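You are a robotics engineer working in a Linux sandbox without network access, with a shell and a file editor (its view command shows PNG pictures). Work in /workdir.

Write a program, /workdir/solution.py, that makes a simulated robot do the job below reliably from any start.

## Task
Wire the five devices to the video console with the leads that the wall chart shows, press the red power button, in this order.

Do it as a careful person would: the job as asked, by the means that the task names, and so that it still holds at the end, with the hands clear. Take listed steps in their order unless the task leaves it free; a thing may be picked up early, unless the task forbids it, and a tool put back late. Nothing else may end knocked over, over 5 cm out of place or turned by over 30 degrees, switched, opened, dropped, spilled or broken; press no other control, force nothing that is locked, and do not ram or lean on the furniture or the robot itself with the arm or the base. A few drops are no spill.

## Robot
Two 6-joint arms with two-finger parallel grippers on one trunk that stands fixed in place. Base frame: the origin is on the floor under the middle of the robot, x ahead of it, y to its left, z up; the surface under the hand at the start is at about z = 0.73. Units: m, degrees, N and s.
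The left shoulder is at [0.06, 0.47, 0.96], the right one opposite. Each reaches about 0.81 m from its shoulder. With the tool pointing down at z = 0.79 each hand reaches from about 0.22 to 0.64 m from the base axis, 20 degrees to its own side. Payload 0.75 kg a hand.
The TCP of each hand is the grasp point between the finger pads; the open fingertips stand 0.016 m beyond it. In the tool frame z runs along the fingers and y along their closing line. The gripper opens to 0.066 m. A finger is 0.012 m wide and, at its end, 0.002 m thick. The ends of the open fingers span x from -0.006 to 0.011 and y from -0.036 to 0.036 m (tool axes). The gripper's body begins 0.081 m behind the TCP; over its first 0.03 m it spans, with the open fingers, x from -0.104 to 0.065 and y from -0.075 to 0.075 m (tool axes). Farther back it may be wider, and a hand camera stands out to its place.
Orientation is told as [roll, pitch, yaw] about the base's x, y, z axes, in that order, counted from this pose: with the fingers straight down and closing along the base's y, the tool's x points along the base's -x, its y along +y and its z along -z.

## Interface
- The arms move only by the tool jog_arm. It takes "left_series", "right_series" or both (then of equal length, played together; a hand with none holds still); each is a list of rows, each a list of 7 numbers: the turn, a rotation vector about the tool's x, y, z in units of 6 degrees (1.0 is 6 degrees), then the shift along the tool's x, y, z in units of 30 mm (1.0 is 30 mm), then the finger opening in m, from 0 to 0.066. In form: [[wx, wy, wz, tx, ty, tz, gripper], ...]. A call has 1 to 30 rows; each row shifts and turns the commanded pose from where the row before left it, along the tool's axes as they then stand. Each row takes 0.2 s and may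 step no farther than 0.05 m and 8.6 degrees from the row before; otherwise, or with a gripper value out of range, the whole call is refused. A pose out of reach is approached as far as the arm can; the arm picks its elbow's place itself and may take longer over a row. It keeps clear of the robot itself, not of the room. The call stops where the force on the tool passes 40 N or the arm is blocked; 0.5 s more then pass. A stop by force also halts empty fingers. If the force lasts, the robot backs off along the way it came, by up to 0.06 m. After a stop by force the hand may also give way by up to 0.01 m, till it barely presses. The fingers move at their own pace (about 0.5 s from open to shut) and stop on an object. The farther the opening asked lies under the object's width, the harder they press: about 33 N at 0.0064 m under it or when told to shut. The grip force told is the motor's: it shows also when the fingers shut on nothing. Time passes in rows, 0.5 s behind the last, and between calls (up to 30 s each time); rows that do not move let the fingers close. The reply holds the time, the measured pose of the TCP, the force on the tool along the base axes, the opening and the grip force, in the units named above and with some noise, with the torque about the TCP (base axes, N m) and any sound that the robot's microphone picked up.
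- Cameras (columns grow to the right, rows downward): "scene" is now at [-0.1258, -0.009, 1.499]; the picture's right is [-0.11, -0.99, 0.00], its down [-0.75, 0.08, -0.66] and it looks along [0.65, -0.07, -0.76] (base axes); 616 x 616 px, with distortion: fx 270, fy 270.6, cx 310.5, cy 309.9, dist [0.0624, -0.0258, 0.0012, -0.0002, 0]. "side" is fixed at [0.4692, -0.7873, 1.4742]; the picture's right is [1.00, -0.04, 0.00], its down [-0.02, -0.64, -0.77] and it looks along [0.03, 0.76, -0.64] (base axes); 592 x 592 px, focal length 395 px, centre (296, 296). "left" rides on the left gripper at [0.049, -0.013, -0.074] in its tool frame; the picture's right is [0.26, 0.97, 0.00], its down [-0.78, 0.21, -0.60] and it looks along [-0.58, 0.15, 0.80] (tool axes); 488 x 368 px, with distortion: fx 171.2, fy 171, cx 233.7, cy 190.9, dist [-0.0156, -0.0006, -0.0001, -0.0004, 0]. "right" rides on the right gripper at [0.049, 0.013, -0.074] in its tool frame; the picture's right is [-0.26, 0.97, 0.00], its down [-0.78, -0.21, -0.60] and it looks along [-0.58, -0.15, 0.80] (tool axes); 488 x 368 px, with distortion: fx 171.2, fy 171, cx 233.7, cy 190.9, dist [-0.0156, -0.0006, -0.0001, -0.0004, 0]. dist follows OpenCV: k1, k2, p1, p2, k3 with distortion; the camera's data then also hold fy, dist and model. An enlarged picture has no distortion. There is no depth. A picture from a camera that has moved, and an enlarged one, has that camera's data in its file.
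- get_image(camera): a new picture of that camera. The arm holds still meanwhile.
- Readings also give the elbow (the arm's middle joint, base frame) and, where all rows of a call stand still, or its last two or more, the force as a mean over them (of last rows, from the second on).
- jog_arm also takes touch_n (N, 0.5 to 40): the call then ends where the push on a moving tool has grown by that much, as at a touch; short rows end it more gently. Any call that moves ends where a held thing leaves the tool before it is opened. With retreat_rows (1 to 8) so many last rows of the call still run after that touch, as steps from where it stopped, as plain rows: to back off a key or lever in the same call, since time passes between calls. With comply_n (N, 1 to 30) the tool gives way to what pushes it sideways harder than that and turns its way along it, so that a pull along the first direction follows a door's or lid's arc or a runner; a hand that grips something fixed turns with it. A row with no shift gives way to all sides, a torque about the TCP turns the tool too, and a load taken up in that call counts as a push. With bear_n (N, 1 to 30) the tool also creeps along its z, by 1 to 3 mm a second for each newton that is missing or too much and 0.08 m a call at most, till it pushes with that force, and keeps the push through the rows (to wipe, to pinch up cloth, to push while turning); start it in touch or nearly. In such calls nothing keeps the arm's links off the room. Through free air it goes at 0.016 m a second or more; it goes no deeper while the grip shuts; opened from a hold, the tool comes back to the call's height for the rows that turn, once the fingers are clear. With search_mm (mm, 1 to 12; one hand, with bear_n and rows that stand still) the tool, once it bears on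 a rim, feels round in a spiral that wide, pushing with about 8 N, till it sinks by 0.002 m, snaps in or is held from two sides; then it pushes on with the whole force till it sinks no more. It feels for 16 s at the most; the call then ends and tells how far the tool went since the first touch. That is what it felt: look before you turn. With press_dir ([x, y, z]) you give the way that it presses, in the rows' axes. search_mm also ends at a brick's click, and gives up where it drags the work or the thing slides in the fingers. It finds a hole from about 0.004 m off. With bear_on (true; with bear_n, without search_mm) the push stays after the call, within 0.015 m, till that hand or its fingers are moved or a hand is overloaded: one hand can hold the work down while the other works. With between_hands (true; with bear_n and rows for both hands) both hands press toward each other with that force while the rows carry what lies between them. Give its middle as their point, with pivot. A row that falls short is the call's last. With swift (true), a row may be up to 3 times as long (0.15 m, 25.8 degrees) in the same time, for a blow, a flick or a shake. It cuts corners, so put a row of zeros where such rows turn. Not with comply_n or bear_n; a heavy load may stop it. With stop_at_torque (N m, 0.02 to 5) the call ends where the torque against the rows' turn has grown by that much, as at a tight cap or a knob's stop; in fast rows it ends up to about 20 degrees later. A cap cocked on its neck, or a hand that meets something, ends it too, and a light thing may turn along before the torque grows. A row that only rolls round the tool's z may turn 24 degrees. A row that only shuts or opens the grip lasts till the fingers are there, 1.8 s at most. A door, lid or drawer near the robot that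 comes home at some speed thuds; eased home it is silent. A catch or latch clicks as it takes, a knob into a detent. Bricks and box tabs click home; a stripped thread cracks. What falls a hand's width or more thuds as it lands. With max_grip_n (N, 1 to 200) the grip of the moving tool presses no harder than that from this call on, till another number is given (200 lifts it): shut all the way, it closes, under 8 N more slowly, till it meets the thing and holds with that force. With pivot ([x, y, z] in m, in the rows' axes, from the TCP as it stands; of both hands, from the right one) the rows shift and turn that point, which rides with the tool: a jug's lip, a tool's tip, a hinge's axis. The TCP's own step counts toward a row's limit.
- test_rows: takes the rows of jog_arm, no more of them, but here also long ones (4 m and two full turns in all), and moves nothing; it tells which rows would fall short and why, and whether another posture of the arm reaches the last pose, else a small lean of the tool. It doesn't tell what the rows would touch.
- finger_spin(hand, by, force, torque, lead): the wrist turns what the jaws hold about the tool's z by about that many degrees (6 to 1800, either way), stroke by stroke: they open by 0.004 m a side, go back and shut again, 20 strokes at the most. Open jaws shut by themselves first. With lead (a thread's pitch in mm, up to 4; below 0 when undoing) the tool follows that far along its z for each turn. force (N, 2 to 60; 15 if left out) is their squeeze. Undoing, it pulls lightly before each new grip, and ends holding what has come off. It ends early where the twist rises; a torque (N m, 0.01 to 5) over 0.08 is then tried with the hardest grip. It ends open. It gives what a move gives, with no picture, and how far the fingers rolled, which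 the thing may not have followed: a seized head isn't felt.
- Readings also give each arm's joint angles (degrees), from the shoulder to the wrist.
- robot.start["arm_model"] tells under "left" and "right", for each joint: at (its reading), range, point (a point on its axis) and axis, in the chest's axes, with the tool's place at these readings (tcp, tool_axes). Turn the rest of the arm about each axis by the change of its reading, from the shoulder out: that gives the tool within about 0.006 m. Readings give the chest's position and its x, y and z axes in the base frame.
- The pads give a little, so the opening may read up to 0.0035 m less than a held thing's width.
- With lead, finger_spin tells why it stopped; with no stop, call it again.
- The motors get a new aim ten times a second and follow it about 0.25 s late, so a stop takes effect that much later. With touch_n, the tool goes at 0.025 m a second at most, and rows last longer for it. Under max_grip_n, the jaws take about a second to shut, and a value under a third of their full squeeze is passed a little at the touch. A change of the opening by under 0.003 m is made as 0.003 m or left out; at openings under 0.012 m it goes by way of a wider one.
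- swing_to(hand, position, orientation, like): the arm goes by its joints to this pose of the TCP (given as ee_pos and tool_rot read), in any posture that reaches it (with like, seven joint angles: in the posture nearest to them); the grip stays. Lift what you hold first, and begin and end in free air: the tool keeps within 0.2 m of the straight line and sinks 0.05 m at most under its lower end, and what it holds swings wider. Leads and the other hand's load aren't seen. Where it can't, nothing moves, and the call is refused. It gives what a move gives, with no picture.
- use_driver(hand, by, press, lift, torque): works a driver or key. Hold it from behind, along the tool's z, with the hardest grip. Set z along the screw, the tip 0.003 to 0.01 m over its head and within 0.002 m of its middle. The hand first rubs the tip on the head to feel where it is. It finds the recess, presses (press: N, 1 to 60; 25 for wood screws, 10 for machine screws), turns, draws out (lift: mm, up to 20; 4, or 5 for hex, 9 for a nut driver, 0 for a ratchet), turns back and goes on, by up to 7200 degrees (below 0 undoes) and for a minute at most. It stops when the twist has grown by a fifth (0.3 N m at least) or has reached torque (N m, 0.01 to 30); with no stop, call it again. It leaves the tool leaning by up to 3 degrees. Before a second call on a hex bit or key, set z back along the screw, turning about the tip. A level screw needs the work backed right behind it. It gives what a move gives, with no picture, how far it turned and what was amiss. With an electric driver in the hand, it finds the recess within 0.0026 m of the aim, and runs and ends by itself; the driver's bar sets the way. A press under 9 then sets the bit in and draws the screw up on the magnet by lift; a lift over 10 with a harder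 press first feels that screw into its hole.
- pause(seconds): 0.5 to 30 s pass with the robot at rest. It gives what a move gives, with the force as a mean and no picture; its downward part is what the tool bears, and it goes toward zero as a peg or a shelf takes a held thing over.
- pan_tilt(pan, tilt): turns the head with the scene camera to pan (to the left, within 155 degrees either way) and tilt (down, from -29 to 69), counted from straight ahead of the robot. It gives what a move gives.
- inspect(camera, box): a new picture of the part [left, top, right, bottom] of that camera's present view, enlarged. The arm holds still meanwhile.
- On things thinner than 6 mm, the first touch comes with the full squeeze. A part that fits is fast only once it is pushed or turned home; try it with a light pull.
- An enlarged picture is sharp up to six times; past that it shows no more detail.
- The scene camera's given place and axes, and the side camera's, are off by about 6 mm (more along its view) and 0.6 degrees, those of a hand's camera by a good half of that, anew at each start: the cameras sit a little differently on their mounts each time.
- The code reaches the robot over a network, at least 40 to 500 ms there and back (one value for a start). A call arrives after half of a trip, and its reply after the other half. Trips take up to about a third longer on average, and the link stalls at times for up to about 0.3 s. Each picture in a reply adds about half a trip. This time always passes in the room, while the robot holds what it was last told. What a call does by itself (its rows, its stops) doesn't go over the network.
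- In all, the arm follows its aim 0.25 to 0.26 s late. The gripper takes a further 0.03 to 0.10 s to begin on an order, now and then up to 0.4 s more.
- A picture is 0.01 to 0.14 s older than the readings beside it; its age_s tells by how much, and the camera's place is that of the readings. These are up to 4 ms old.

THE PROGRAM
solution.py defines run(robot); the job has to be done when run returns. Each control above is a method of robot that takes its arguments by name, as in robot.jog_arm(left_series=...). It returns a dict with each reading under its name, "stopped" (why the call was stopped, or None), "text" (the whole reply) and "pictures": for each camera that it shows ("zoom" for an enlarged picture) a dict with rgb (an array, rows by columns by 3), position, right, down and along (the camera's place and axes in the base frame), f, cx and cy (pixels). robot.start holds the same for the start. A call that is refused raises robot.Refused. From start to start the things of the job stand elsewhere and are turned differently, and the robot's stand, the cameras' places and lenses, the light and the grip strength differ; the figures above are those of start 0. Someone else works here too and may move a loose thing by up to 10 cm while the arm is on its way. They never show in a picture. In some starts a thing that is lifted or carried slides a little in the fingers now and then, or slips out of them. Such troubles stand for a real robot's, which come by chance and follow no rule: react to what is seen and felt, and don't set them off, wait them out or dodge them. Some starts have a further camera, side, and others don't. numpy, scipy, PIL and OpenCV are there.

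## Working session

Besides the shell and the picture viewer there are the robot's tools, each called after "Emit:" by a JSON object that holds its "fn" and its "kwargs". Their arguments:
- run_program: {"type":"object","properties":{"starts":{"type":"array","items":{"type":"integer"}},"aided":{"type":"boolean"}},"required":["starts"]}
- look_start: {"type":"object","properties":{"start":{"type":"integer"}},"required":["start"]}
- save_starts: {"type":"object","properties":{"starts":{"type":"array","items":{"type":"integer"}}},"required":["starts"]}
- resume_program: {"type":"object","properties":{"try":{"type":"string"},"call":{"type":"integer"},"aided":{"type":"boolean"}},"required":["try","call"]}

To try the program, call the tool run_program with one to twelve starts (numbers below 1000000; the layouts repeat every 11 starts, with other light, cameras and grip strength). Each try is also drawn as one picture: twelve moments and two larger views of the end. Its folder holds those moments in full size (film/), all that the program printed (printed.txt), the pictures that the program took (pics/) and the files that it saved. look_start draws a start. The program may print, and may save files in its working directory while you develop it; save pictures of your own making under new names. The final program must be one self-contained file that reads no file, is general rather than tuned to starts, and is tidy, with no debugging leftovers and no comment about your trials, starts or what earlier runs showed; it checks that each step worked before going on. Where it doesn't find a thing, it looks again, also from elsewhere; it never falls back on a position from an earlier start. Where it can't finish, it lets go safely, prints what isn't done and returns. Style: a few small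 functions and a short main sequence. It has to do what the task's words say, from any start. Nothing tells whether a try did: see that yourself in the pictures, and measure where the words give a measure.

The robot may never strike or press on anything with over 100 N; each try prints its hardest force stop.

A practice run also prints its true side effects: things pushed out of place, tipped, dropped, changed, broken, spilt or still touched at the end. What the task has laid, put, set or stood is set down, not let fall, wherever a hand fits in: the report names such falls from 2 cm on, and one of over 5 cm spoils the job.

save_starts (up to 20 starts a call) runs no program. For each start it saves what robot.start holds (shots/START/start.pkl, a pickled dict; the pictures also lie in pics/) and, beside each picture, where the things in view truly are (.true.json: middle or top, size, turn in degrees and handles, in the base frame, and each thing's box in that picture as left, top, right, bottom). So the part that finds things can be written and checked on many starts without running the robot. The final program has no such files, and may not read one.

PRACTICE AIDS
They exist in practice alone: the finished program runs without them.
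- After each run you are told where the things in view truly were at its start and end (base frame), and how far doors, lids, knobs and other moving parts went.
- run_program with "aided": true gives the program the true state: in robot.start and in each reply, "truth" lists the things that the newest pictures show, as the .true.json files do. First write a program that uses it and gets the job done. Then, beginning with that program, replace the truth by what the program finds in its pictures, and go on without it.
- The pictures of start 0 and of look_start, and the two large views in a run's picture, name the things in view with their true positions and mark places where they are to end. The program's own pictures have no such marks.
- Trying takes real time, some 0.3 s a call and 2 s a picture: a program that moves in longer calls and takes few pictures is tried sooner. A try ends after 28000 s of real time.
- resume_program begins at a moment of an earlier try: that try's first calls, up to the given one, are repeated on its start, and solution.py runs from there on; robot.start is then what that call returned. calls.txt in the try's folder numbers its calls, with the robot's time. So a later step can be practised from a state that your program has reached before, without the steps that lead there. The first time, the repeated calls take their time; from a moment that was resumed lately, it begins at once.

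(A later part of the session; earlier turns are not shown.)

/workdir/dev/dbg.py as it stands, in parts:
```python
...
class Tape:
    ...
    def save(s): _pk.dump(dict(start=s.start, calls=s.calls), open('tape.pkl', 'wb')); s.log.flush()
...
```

Emit:
{"fn": "run_program", "kwargs": {"starts": [310,311,312]}}

```text
start 310: the program ran to its end; ended at 1500 s after 575 calls; force stops 0; side effects: none; picture: runs/039_start310/film.png
truly, at the start (base frame, m): yellow lead middle [0.331, -0.034, 0.733]; yellow plug middle [0.453, 0.004, 0.736], turned -92.0 degrees; yellow plug middle [0.459, -0.069, 0.736], turned -92.0 degrees; red lead middle [0.344, 0.085, 0.732]; red plug middle [0.431, 0.177, 0.735], turned -62.0 degrees; red plug middle [0.473, 0.119, 0.735], turned -58.0 degrees; green lead middle [0.294, 0.031, 0.734]; green plug middle [0.374, 0.117, 0.736], turned -63.0 degrees; green plug middle [0.426, 0.085, 0.739], turned -56.0 degrees; blue lead middle [0.27, -0.341, 0.732]; blue plug middle [0.352, -0.239, 0.735], turned -55.0 degrees; blue plug middle [0.393, -0.298, 0.735], turned -55.0 degrees; white lead middle [0.327, -0.098, 0.733]; white plug middle [0.432, -0.029, 0.735], turned -78.0 degrees; white plug middle [0.463, -0.103, 0.735], turned -80.0 degrees; red power button middle [0.591, -0.063, 0.789], slid to -0.0 (shut 0.0, open 0.003)
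truly, at the end (base frame, m): yellow lead middle [0.395, 0.157, 0.744]; yellow plug middle [0.511, 0.262, 0.758], turned -90.0 degrees; yellow plug middle [0.511, 0.051, 0.757], turned -90.0 degrees; red lead middle [0.387, 0.129, 0.741]; red plug middle [0.51, 0.175, 0.758], turned -90.0 degrees; red plug middle [0.51, 0.095, 0.758], turned -90.0 degrees; green lead middle [0.387, -0.09, 0.742]; green plug middle [0.513, -0.037, 0.758], turned -90.0 degrees; green plug middle [0.513, -0.148, 0.758], turned -90.0 degrees; blue lead middle [0.4, -0.119, 0.744]; blue plug middle [0.51, 0.007, 0.758], turned -90.0 degrees; blue plug middle [0.511, -0.237, 0.758], turned -90.0 degrees; white lead middle [0.416, -0.203, 0.755]; white plug middle [0.511, -0.081, 0.758], turned -90.0 degrees; white plug middle [0.511, -0.33, 0.758], turned -90.0 degrees; red power button middle [0.591, -0.063, 0.789], slid to -0.0 (shut 0.0, open 0.003)
truly, parts that move: red power button slides from 0 (shut) to 3 (open) mm: -0 at the start, -0 to 3 on the way, -0 at the end
The five devices are wired and the console is on.

start 311: the program ran to its end; ended at 1245 s after 539 calls; force stops 0; side effects: none; picture: runs/039_start311/film.png
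truly, at the start (base frame, m): yellow lead middle [0.346, -0.007, 0.733]; yellow plug middle [0.476, -0.004, 0.736], turned -106.0 degrees; yellow plug middle [0.459, -0.073, 0.736], turned -106.0 degrees; red lead middle [0.345, 0.219, 0.732]; red plug middle [0.47, 0.255, 0.735], turned -90.0 degrees; red plug middle [0.47, 0.183, 0.735], turned -90.0 degrees; green lead middle [0.271, 0.055, 0.733]; green plug middle [0.393, 0.108, 0.736], turned -83.0 degrees; green plug middle [0.401, 0.036, 0.737], turned -83.0 degrees; blue lead middle [0.269, -0.266, 0.732]; blue plug middle [0.399, -0.26, 0.735], turned -104.0 degrees; blue plug middle [0.383, -0.33, 0.735], turned -104.0 degrees; white lead middle [0.308, -0.153, 0.732]; white plug middle [0.436, -0.133, 0.735], turned -97.0 degrees; white plug middle [0.427, -0.204, 0.735], turned -97.0 degrees; red power button middle [0.591, -0.063, 0.789], slid to -0.0 (shut 0.0, open 0.003)
truly, at the end (base frame, m): yellow lead middle [0.395, 0.154, 0.744]; yellow plug middle [0.511, 0.262, 0.758], turned -90.0 degrees; yellow plug middle [0.511, 0.051, 0.758], turned -90.0 degrees; red lead middle [0.387, 0.136, 0.742]; red plug middle [0.51, 0.175, 0.758], turned -90.0 degrees; red plug middle [0.51, 0.095, 0.758], turned -90.0 degrees; green lead middle [0.387, -0.089, 0.742]; green plug middle [0.513, -0.037, 0.758], turned -90.0 degrees; green plug middle [0.513, -0.148, 0.758], turned -90.0 degrees; blue lead middle [0.399, -0.117, 0.745]; blue plug middle [0.51, 0.007, 0.758], turned -90.0 degrees; blue plug middle [0.511, -0.237, 0.758], turned -90.0 degrees; white lead middle [0.401, -0.205, 0.743]; white plug middle [0.511, -0.081, 0.758], turned -90.0 degrees; white plug middle [0.511, -0.33, 0.758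], turned -90.0 degrees; red power button middle [0.591, -0.063, 0.789], slid to -0.0 (shut 0.0, open 0.003)
truly, parts that move: red power button slides from 0 (shut) to 3 (open) mm: -0 at the start, -0 to 3 on the way, -0 at the end
The five devices are wired and the console is on.

start 312: the program ran to its end; ended at 1446 s after 557 calls; force stops 0; side effects: none; picture: runs/039_start312/film.png
truly, at the start (base frame, m): yellow lead middle [0.343, -0.051, 0.732]; yellow plug middle [0.453, 0.019, 0.736], turned -74.0 degrees; yellow plug middle [0.474, -0.05, 0.736], turned -74.0 degrees; red lead middle [0.317, 0.175, 0.735]; red plug middle [0.411, 0.269, 0.735], turned -60.0 degrees; red plug middle [0.441, 0.202, 0.736], turned -60.0 degrees; green lead middle [0.323, 0.149, 0.733]; green plug middle [0.458, 0.141, 0.736], turned -109.0 degrees; green plug middle [0.43, 0.074, 0.736], turned -105.0 degrees; blue lead middle [0.326, -0.341, 0.732]; blue plug middle [0.447, -0.293, 0.735], turned -85.0 degrees; blue plug middle [0.454, -0.365, 0.735], turned -85.0 degrees; white lead middle [0.309, -0.161, 0.732]; white plug middle [0.436, -0.132, 0.735], turned -93.0 degrees; white plug middle [0.432, -0.204, 0.735], turned -93.0 degrees; red power button middle [0.591, -0.063, 0.789], slid to -0.0 (shut 0.0, open 0.003)
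truly, at the end (base frame, m): yellow lead middle [0.395, 0.158, 0.744]; yellow plug middle [0.511, 0.262, 0.758], turned -90.0 degrees; yellow plug middle [0.511, 0.051, 0.758], turned -90.0 degrees; red lead middle [0.387, 0.14, 0.742]; red plug middle [0.51, 0.175, 0.758], turned -90.0 degrees; red plug middle [0.511, 0.095, 0.758], turned -90.0 degrees; green lead middle [0.387, -0.096, 0.742]; green plug middle [0.513, -0.037, 0.758], turned -90.0 degrees; green plug middle [0.513, -0.148, 0.758], turned -90.0 degrees; blue lead middle [0.399, -0.116, 0.746]; blue plug middle [0.511, 0.007, 0.758], turned -90.0 degrees; blue plug middle [0.511, -0.237, 0.758], turned -90.0 degrees; white lead middle [0.401, -0.205, 0.742]; white plug middle [0.511, -0.081, 0.758], turned -90.0 degrees; white plug middle [0.511, -0.33, 0.758], turned -90.0 degrees; red power button middle [0.591, -0.063, 0.789], slid to -0.0 (shut 0.0, open 0.003)
truly, parts that move: red power button slides from 0 (shut) to 3 (open) mm: -0 at the start, -0 to 3 on the way, -0 at the end
The five devices are wired and the console is on.
```

View /workdir/runs/039_start310/film.png

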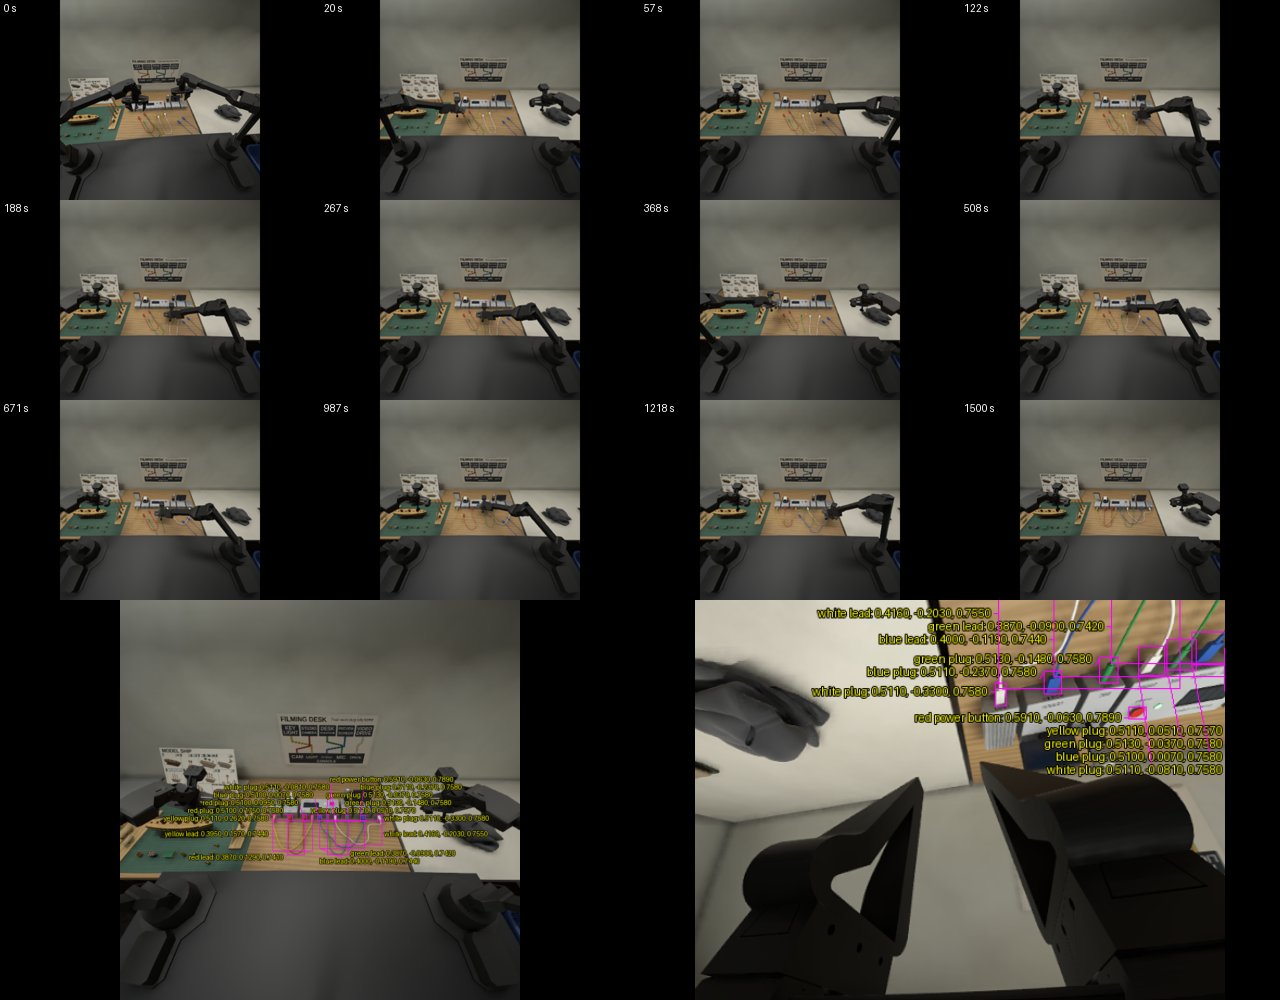

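```bash
cd /workdir; for s in 310 311 312; do echo == $s; cat runs/039_start$s/printed.txt | head -20; grep -i -c "left the tool" runs/039_start$s/calls.txt; ls runs/039_start$s | head; done
```

```text
== 310
The five devices are wired and the console is on.
0
calls.txt
film
film.png
pics
printed.txt
solution.py
== 311
The five devices are wired and the console is on.
0
calls.txt
film
film.png
pics
printed.txt
solution.py
== 312
The five devices are wired and the console is on.
0
calls.txt
film
film.png
pics
printed.txt
solution.py
```

Emit:
{"fn": "run_program", "kwargs": {"starts": [313,314,315,316]}}

```text
start 313: the program ran to its end; ended at 1469 s after 604 calls; force stops 0; side effects: none; picture: runs/040_start313/film.png
truly, at the start (base frame, m): yellow lead middle [0.315, 0.082, 0.732]; yellow plug middle [0.444, 0.069, 0.736], turned -113.0 degrees; yellow plug middle [0.417, 0.001, 0.736], turned -112.0 degrees; red lead middle [0.35, 0.217, 0.732]; red plug middle [0.434, 0.322, 0.735], turned -53.0 degrees; red plug middle [0.468, 0.26, 0.735], turned -56.0 degrees; green lead middle [0.321, 0.137, 0.736]; green plug middle [0.433, 0.182, 0.736], turned -85.0 degrees; green plug middle [0.459, 0.136, 0.736], turned -81.0 degrees; blue lead middle [0.269, -0.285, 0.732]; blue plug middle [0.371, -0.205, 0.735], turned -68.0 degrees; blue plug middle [0.398, -0.271, 0.735], turned -68.0 degrees; white lead middle [0.278, -0.093, 0.732]; white plug middle [0.405, -0.064, 0.735], turned -93.0 degrees; white plug middle [0.401, -0.136, 0.735], turned -93.0 degrees; red power button middle [0.591, -0.013, 0.789], slid to -0.0 (shut 0.0, open 0.003)
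truly, at the end (base frame, m): yellow lead middle [0.395, 0.207, 0.745]; yellow plug middle [0.511, 0.312, 0.758], turned -90.0 degrees; yellow plug middle [0.511, 0.101, 0.758], turned -89.0 degrees; red lead middle [0.387, 0.189, 0.742]; red plug middle [0.51, 0.225, 0.758], turned -90.0 degrees; red plug middle [0.51, 0.145, 0.758], turned -90.0 degrees; green lead middle [0.388, -0.028, 0.742]; green plug middle [0.513, 0.013, 0.758], turned -90.0 degrees; green plug middle [0.513, -0.098, 0.758], turned -91.0 degrees; blue lead middle [0.403, -0.082, 0.746]; blue plug middle [0.51, 0.057, 0.758], turned -90.0 degrees; blue plug middle [0.51, -0.187, 0.758], turned -90.0 degrees; white lead middle [0.405, -0.136, 0.744]; white plug middle [0.51, -0.031, 0.757], turned -90.0 degrees; white plug middle [0.511, -0.28, 0.758], turned -90.0 degrees; red power button middle [0.591, -0.013, 0.789], slid to -0.0 (shut 0.0, open 0.003)
truly, parts that move: red power button slides from 0 (shut) to 3 (open) mm: -0 at the start, -0 to 3 on the way, -0 at the end
The five devices are wired and the console is on.

start 314: the program ran to its end; ended at 1348 s after 573 calls; force stops 0; side effects: none; picture: runs/040_start314/film.png
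truly, at the start (base frame, m): yellow lead middle [0.305, -0.047, 0.732]; yellow plug middle [0.431, -0.017, 0.736], turned -93.0 degrees; yellow plug middle [0.428, -0.089, 0.736], turned -93.0 degrees; red lead middle [0.301, 0.196, 0.732]; red plug middle [0.417, 0.256, 0.735], turned -79.0 degrees; red plug middle [0.431, 0.185, 0.735], turned -79.0 degrees; green lead middle [0.293, 0.071, 0.732]; green plug middle [0.411, 0.132, 0.736], turned -78.0 degrees; green plug middle [0.426, 0.062, 0.736], turned -78.0 degrees; blue lead middle [0.324, -0.273, 0.733]; blue plug middle [0.457, -0.287, 0.735], turned -108.0 degrees; blue plug middle [0.423, -0.35, 0.735], turned -111.0 degrees; white lead middle [0.291, -0.208, 0.733]; white plug middle [0.402, -0.14, 0.735], turned -73.0 degrees; white plug middle [0.422, -0.211, 0.735], turned -78.0 degrees; red power button middle [0.591, -0.063, 0.789], slid to -0.0 (shut 0.0, open 0.003)
truly, at the end (base frame, m): yellow lead middle [0.395, 0.157, 0.745]; yellow plug middle [0.511, 0.262, 0.758], turned -90.0 degrees; yellow plug middle [0.511, 0.051, 0.758], turned -90.0 degrees; red lead middle [0.387, 0.14, 0.742]; red plug middle [0.51, 0.175, 0.758], turned -90.0 degrees; red plug middle [0.511, 0.095, 0.758], turned -90.0 degrees; green lead middle [0.387, -0.094, 0.742]; green plug middle [0.513, -0.037, 0.758], turned -90.0 degrees; green plug middle [0.513, -0.148, 0.758], turned -90.0 degrees; blue lead middle [0.424, -0.122, 0.752]; blue plug middle [0.51, 0.007, 0.757], turned 90.0 degrees; blue plug middle [0.51, -0.237, 0.758], turned 90.0 degrees; white lead middle [0.404, -0.202, 0.745]; white plug middle [0.511, -0.081, 0.758], turned -90.0 degrees; white plug middle [0.511, -0.33, 0.758],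 turned -90.0 degrees; red power button middle [0.591, -0.063, 0.789], slid to -0.0 (shut 0.0, open 0.003)
truly, parts that move: red power button slides from 0 (shut) to 3 (open) mm: -0 at the start, -0 to 3 on the way, -0 at the end
The five devices are wired and the console is on.

start 315: the program ran to its end; ended at 1374 s after 520 calls; force stops 0; side effects: none; picture: runs/040_start315/film.png
truly, at the start (base frame, m): yellow lead middle [0.336, -0.038, 0.733]; yellow plug middle [0.449, 0.023, 0.736], turned -78.0 degrees; yellow plug middle [0.464, -0.047, 0.736], turned -78.0 degrees; red lead middle [0.295, 0.329, 0.732]; red plug middle [0.425, 0.326, 0.735], turned -107.0 degrees; red plug middle [0.404, 0.257, 0.735], turned -107.0 degrees; green lead middle [0.336, 0.093, 0.732]; green plug middle [0.435, 0.181, 0.736], turned -64.0 degrees; green plug middle [0.467, 0.116, 0.736], turned -64.0 degrees; blue lead middle [0.279, -0.316, 0.732]; blue plug middle [0.366, -0.22, 0.735], turned -58.0 degrees; blue plug middle [0.404, -0.281, 0.735], turned -58.0 degrees; white lead middle [0.279, -0.151, 0.732]; white plug middle [0.376, -0.063, 0.735], turned -64.0 degrees; white plug middle [0.408, -0.128, 0.735], turned -64.0 degrees; red power button middle [0.591, -0.013, 0.789], slid to -0.0 (shut 0.0, open 0.003)
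truly, at the end (base frame, m): yellow lead middle [0.399, 0.217, 0.754]; yellow plug middle [0.511, 0.312, 0.758], turned -90.0 degrees; yellow plug middle [0.511, 0.101, 0.758], turned 90.0 degrees; red lead middle [0.387, 0.179, 0.743]; red plug middle [0.511, 0.225, 0.758], turned -90.0 degrees; red plug middle [0.51, 0.145, 0.758], turned -90.0 degrees; green lead middle [0.387, -0.047, 0.744]; green plug middle [0.513, 0.013, 0.758], turned -90.0 degrees; green plug middle [0.513, -0.098, 0.758], turned -90.0 degrees; blue lead middle [0.4, -0.063, 0.742]; blue plug middle [0.51, 0.057, 0.758], turned -90.0 degrees; blue plug middle [0.51, -0.187, 0.758], turned -90.0 degrees; white lead middle [0.401, -0.156, 0.743]; white plug middle [0.51, -0.031, 0.758], turned -90.0 degrees; white plug middle [0.511, -0.28, 0.758], turned -90.0 degrees; red power button middle [0.591, -0.013, 0.789], slid to -0.0 (shut 0.0, open 0.003)
truly, parts that move: red power button slides from 0 (shut) to 3 (open) mm: -0 at the start, -0 to 3 on the way, -0 at the end
The five devices are wired and the console is on.

start 316: the program ran to its end; ended at 1255 s after 557 calls; force stops 0; side effects: none; picture: runs/040_start316/film.png
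truly, at the start (base frame, m): yellow lead middle [0.354, -0.071, 0.733]; yellow plug middle [0.476, -0.028, 0.736], turned -86.0 degrees; yellow plug middle [0.481, -0.1, 0.736], turned -86.0 degrees; red lead middle [0.355, 0.19, 0.732]; red plug middle [0.48, 0.224, 0.735], turned -91.0 degrees; red plug middle [0.479, 0.152, 0.735], turned -91.0 degrees; green lead middle [0.281, -0.028, 0.732]; green plug middle [0.411, 0.0, 0.736], turned -94.0 degrees; green plug middle [0.406, -0.072, 0.736], turned -94.0 degrees; blue lead middle [0.336, -0.31, 0.733]; blue plug middle [0.459, -0.351, 0.735], turned -118.0 degrees; blue plug middle [0.42, -0.41, 0.735], turned -126.0 degrees; white lead middle [0.278, -0.262, 0.733]; white plug middle [0.385, -0.182, 0.735], turned -66.0 degrees; white plug middle [0.4, -0.241, 0.736], turned -59.0 degrees; red power button middle [0.591, -0.113, 0.789], slid to -0.0 (shut 0.0, open 0.003)
truly, at the end (base frame, m): yellow lead middle [0.395, 0.104, 0.744]; yellow plug middle [0.511, 0.212, 0.758], turned -90.0 degrees; yellow plug middle [0.511, 0.001, 0.758], turned -90.0 degrees; red lead middle [0.389, 0.101, 0.742]; red plug middle [0.51, 0.125, 0.758], turned -90.0 degrees; red plug middle [0.511, 0.045, 0.758], turned -90.0 degrees; green lead middle [0.387, -0.146, 0.742]; green plug middle [0.513, -0.087, 0.758], turned -90.0 degrees; green plug middle [0.513, -0.198, 0.758], turned -90.0 degrees; blue lead middle [0.399, -0.166, 0.746]; blue plug middle [0.511, -0.043, 0.758], turned -90.0 degrees; blue plug middle [0.51, -0.287, 0.758], turned -90.0 degrees; white lead middle [0.401, -0.255, 0.742]; white plug middle [0.51, -0.131, 0.758], turned -90.0 degrees; white plug middle [0.51, -0.38, 0.758], turned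 -90.0 degrees; red power button middle [0.591, -0.113, 0.789], slid to -0.0 (shut 0.0, open 0.003)
truly, parts that move: red power button slides from 0 (shut) to 3 (open) mm: -0 at the start, -0 to 3 on the way, -0 at the end
A step went wrong: the white plug has shifted in the fingers.
The five devices are wired and the console is on.
```

```bash
cd /workdir; for r in runs/038_start* runs/039_start* runs/040_start*; do echo "== $r  slips: $(grep -i -c 'left the tool' $r/calls.txt)  thuds: $(grep -i -c 'thud' $r/calls.txt)"; done; head -5 runs/040_start314/calls.txt; ls runs/040_start314/film; ls runs/040_start314/pics | tail -12; grep -i -h -o 'stopped[^|]*' runs/040_start31*/calls.txt | sed 's/[0-9.]\+/N/g' | sort | uniq -c | sort -rn | head
```

```text
== runs/038_start308  slips: 0  thuds: 0
== runs/038_start309  slips: 0  thuds: 0
== runs/038_start317  slips: 0  thuds: 0
== runs/039_start310  slips: 0  thuds: 0
== runs/039_start311  slips: 0  thuds: 0
== runs/039_start312  slips: 0  thuds: 0
== runs/040_start313  slips: 0  thuds: 0
== runs/040_start314  slips: 0  thuds: 0
== runs/040_start315  slips: 0  thuds: 0
== runs/040_start316  slips: 0  thuds: 0
1 2.3 s jog_arm
2 3.2 s swing_to
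3 5.3 s jog_arm
4 6.2 s swing_to
5 7.4 s pan_tilt
00_0s.png
01_22s.png
02_82s.png
03_149s.png
04_219s.png
05_300s.png
06_393s.png
07_525s.png
08_661s.png
09_905s.png
10_1136s.png
11_1348s.png
596_zoom.json
596_zoom.png
597_zoom.json
597_zoom.png
598_zoom.json
598_zoom.png
599_zoom.json
599_zoom.png
601_right.json
601_right.png
617_zoom.json
617_zoom.png
```

Emit:
{"fn": "run_program", "kwargs": {"starts": [318]}}

```text
start 318: the program ran to its end; ended at 1254 s after 541 calls; force stops 0; side effects: none; picture: runs/041_start318/film.png
truly, at the start (base frame, m): yellow lead middle [0.349, -0.092, 0.732]; yellow plug middle [0.427, 0.011, 0.736], turned -55.0 degrees; yellow plug middle [0.472, -0.046, 0.736], turned -52.0 degrees; red lead middle [0.356, 0.281, 0.732]; red plug middle [0.479, 0.322, 0.735], turned -88.0 degrees; red plug middle [0.482, 0.25, 0.735], turned -88.0 degrees; green lead middle [0.304, 0.105, 0.732]; green plug middle [0.426, 0.155, 0.736], turned -83.0 degrees; green plug middle [0.435, 0.083, 0.736], turned -83.0 degrees; blue lead middle [0.292, -0.265, 0.732]; blue plug middle [0.422, -0.253, 0.735], turned -101.0 degrees; blue plug middle [0.408, -0.324, 0.735], turned -101.0 degrees; white lead middle [0.277, -0.149, 0.734]; white plug middle [0.414, -0.117, 0.736], turned -93.0 degrees; white plug middle [0.389, -0.201, 0.735], turned -93.0 degrees; red power button middle [0.591, -0.063, 0.789], slid to -0.0 (shut 0.0, open 0.003)
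truly, at the end (base frame, m): yellow lead middle [0.395, 0.157, 0.744]; yellow plug middle [0.511, 0.262, 0.758], turned -90.0 degrees; yellow plug middle [0.511, 0.051, 0.758], turned -89.0 degrees; red lead middle [0.387, 0.141, 0.742]; red plug middle [0.51, 0.175, 0.758], turned -90.0 degrees; red plug middle [0.51, 0.095, 0.758], turned -90.0 degrees; green lead middle [0.388, -0.088, 0.74]; green plug middle [0.513, -0.037, 0.758], turned -90.0 degrees; green plug middle [0.513, -0.148, 0.758], turned -90.0 degrees; blue lead middle [0.403, -0.135, 0.745]; blue plug middle [0.51, 0.007, 0.758], turned -90.0 degrees; blue plug middle [0.511, -0.237, 0.758], turned -90.0 degrees; white lead middle [0.405, -0.189, 0.743]; white plug middle [0.511, -0.081, 0.758], turned -90.0 degrees; white plug middle [0.511, -0.33, 0.758], turned -90.0 degrees; red power button middle [0.591, -0.063, 0.789], slid to -0.0 (shut 0.0, open 0.003)
truly, parts that move: red power button slides from 0 (shut) to 3 (open) mm: -0 at the start, -0 to 3 on the way, -0 at the end
The five devices are wired and the console is on.
```

```bash
cd /workdir; for r in runs/038_start* runs/039_start* runs/04[01]_start*; do echo "== $r: $(tr '\n' '|' < $r/printed.txt)"; cmp -s $r/solution.py solution.py || echo DIFFERENT; done
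python3 - <<'E'
from PIL import Image, ImageDraw
import glob
rows=[]
for r in ['040_start314','040_start315','040_start316']:
    ps=sorted(glob.glob(f'runs/{r}/pics/*.png'),key=lambda p:int(p.split('/')[-1].split('_')[0]))
    ims=[]
    for p in ps[-7:]:
        im=Image.open(p).convert('RGB'); im.thumbnail((250,250)); ImageDraw.Draw(im).text((2,2),r[-3:]+' '+p.split('/')[-1],fill=(255,255,0)); ims.append(im)
    rows.append(ims)
W=Image.new('RGB',(250*7,250*3))
for i,ims in enumerate(rows):
    for j,im in enumerate(ims): W.paste(im,(250*j,250*i))
W.save('tmp/a.png')
rs=sorted(glob.glob('runs/038_start*')+glob.glob('runs/039_start*')+glob.glob('runs/04[01]_start*'))
W=Image.new('RGB',(560*3,250*4))
for k,r in enumerate(rs):
    im=Image.open(sorted(glob.glob(r+'/film/11_*.png'))[0]).convert('RGB')
    s=im.size[0]/616
    c=im.crop([int(v*s) for v in (170,290,450,415)]).resize((560,250),Image.LANCZOS)
    ImageDraw.Draw(c).text((2,2),r[-3:],fill=(255,255,0))
    W.paste(c,(560*(k%3),250*(k//3)))
W.save('tmp/b.png')
E
```

```text
== runs/038_start308: A step went wrong: the right arm was stopped in row 8 (right hand): the held thing left the tool; the commanded pose is now the measured one.|The five devices are wired and the console is on.|
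== runs/038_start309: The five devices are wired and the console is on.|
== runs/038_start317: The five devices are wired and the console is on.|
== runs/039_start310: The five devices are wired and the console is on.|
== runs/039_start311: The five devices are wired and the console is on.|
== runs/039_start312: The five devices are wired and the console is on.|
== runs/040_start313: The five devices are wired and the console is on.|
== runs/040_start314: The five devices are wired and the console is on.|
== runs/040_start315: The five devices are wired and the console is on.|
== runs/040_start316: A step went wrong: the white plug has shifted in the fingers.|The five devices are wired and the console is on.|
== runs/041_start318: The five devices are wired and the console is on.|
```

View /workdir/tmp/a.png

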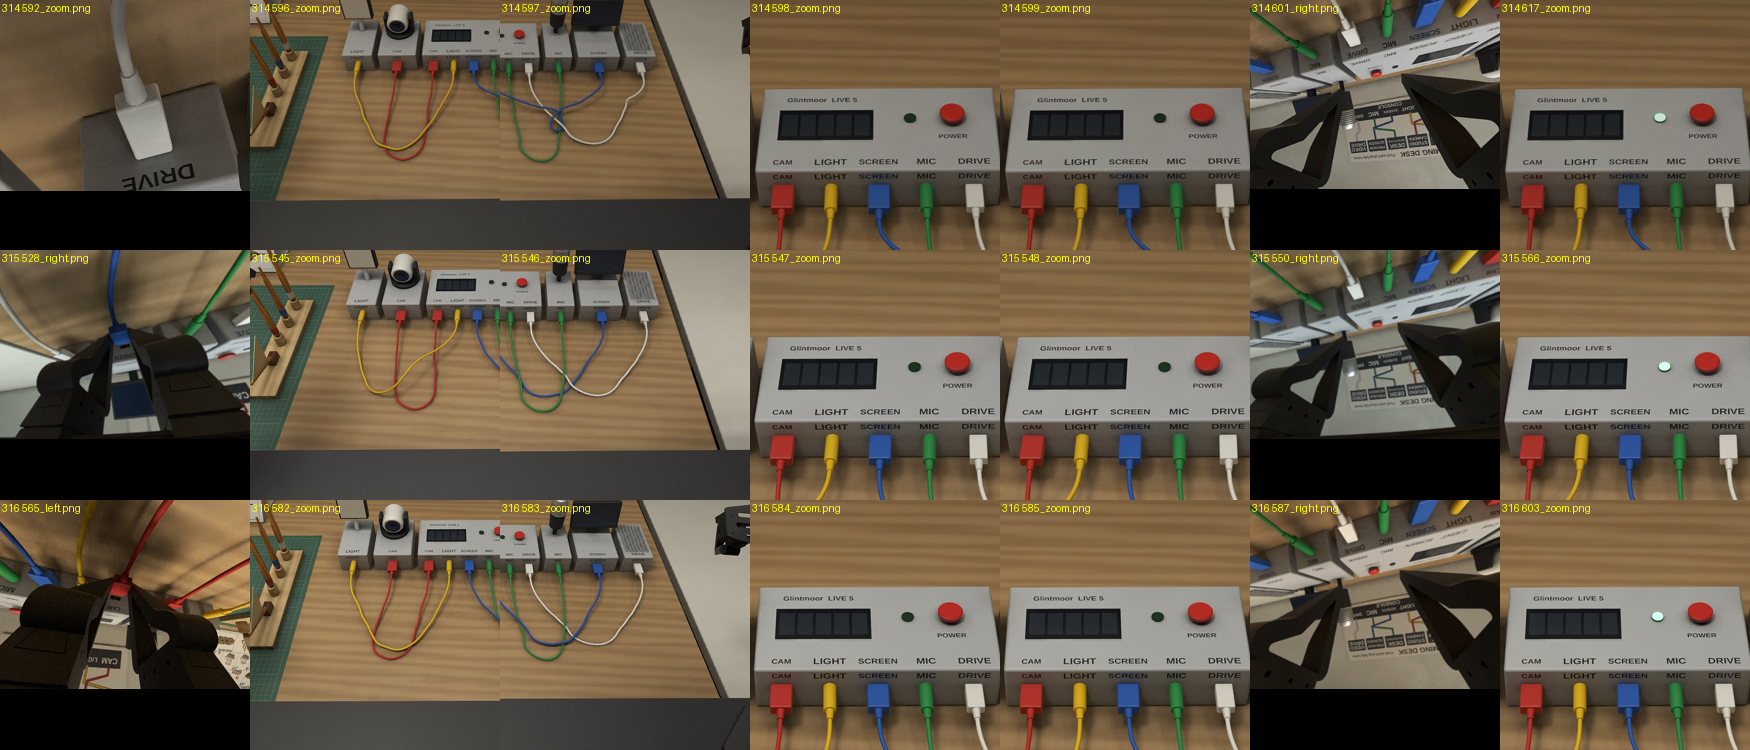

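View /workdir/tmp/b.png

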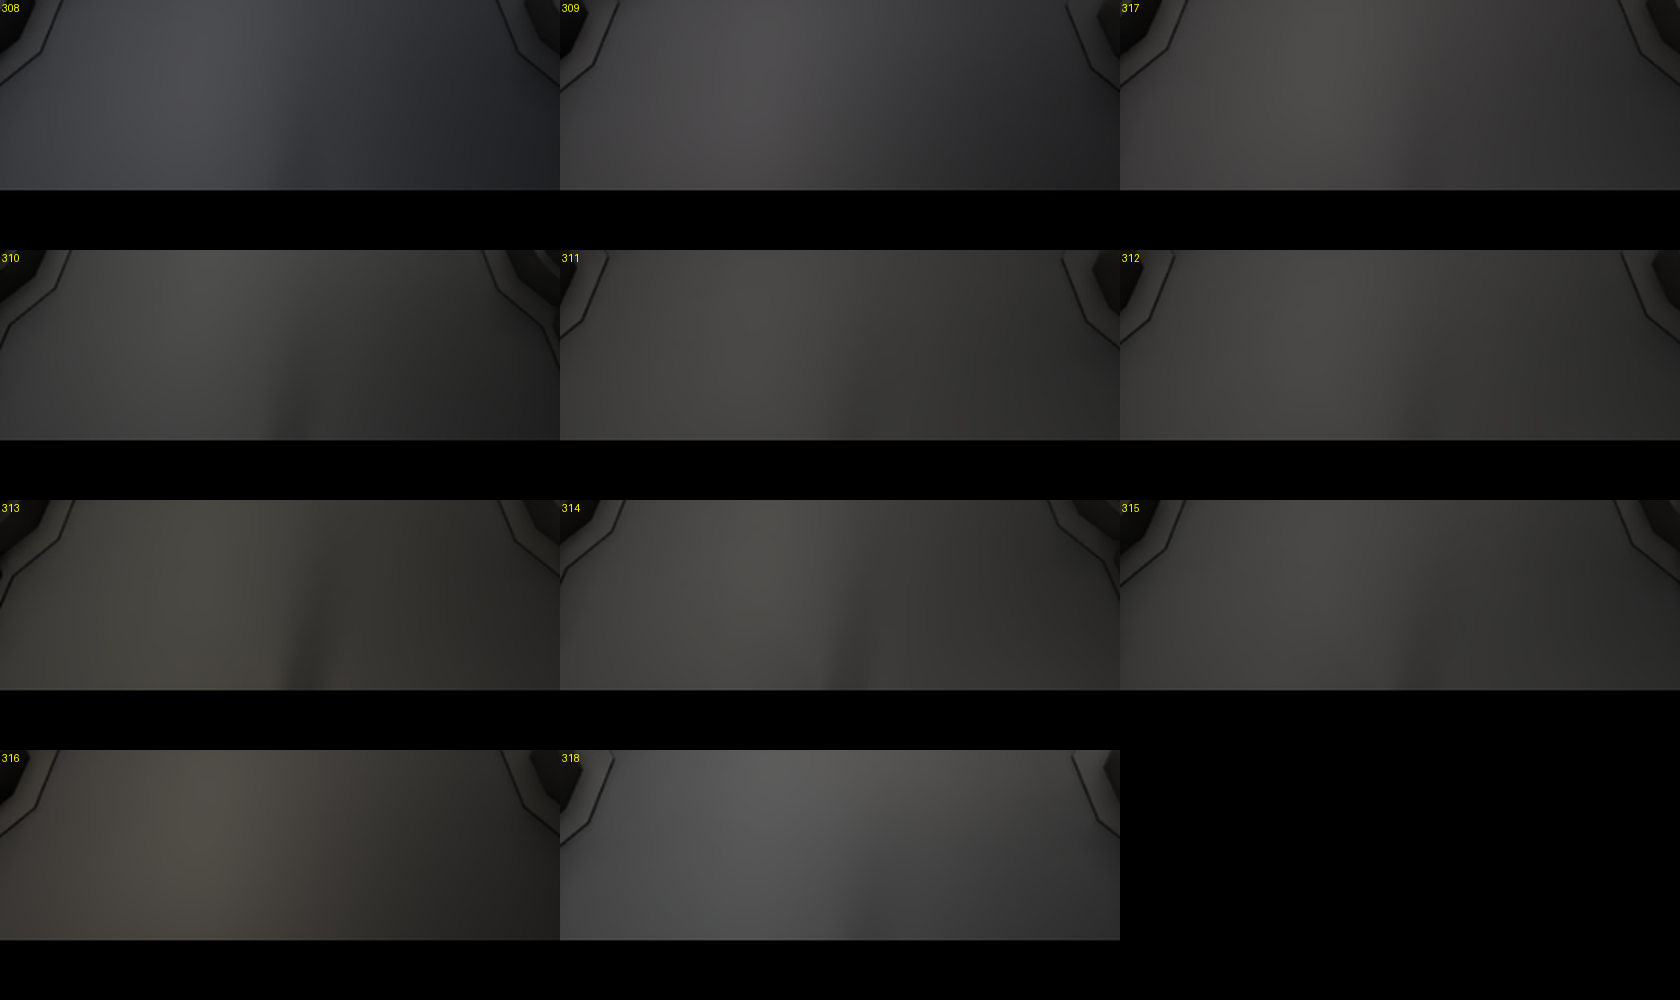

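```bash
cd /workdir; python3 - <<'E'
from PIL import Image, ImageDraw
import glob
rs=sorted(glob.glob('runs/038_start*')+glob.glob('runs/039_start*')+glob.glob('runs/04[01]_start*'))
W=Image.new('RGB',(360*4,250*3))
for k,r in enumerate(rs):
    p=sorted(glob.glob(r+'/pics/*zoom.png'),key=lambda p:int(p.split('/')[-1].split('_')[0]))[-1]
    im=Image.open(p).convert('RGB'); w,h=im.size
    c=im.crop((0,int(h*.3),w,h)).resize((360,250),Image.LANCZOS)
    ImageDraw.Draw(c).text((2,2),r[-3:],fill=(255,255,0))
    W.paste(c,(360*(k%4),250*(k//4)))
W.save('tmp/b.png')
E
python3 -m py_compile solution.py && echo compiles; grep -n -i -E "open\(|pickle|truth|\.json|imwrite|\.save\(" solution.py; grep -n -E "^(import|from) " solution.py
```

```text
compiles
7:from collections import Counter, namedtuple
8:from contextlib import contextmanager, suppress
9:from itertools import combinations, islice, permutations
11:import cv2
12:import numpy as np
13:from scipy.linalg import block_diag
14:from scipy.sparse import diags
15:from scipy.sparse.csgraph import dijkstra
16:from scipy.spatial.distance import cdist
17:from scipy.spatial.transform import Rotation
```

View /workdir/tmp/b.png

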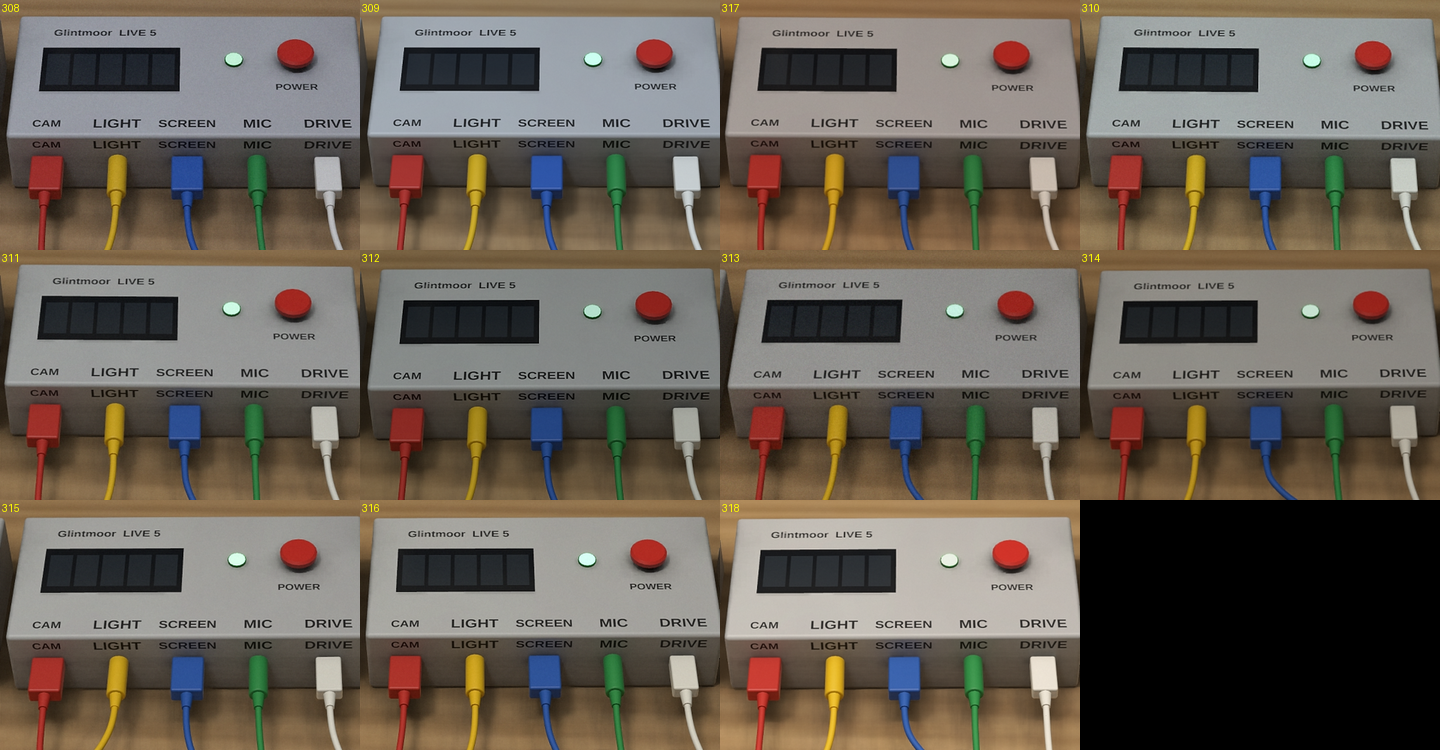

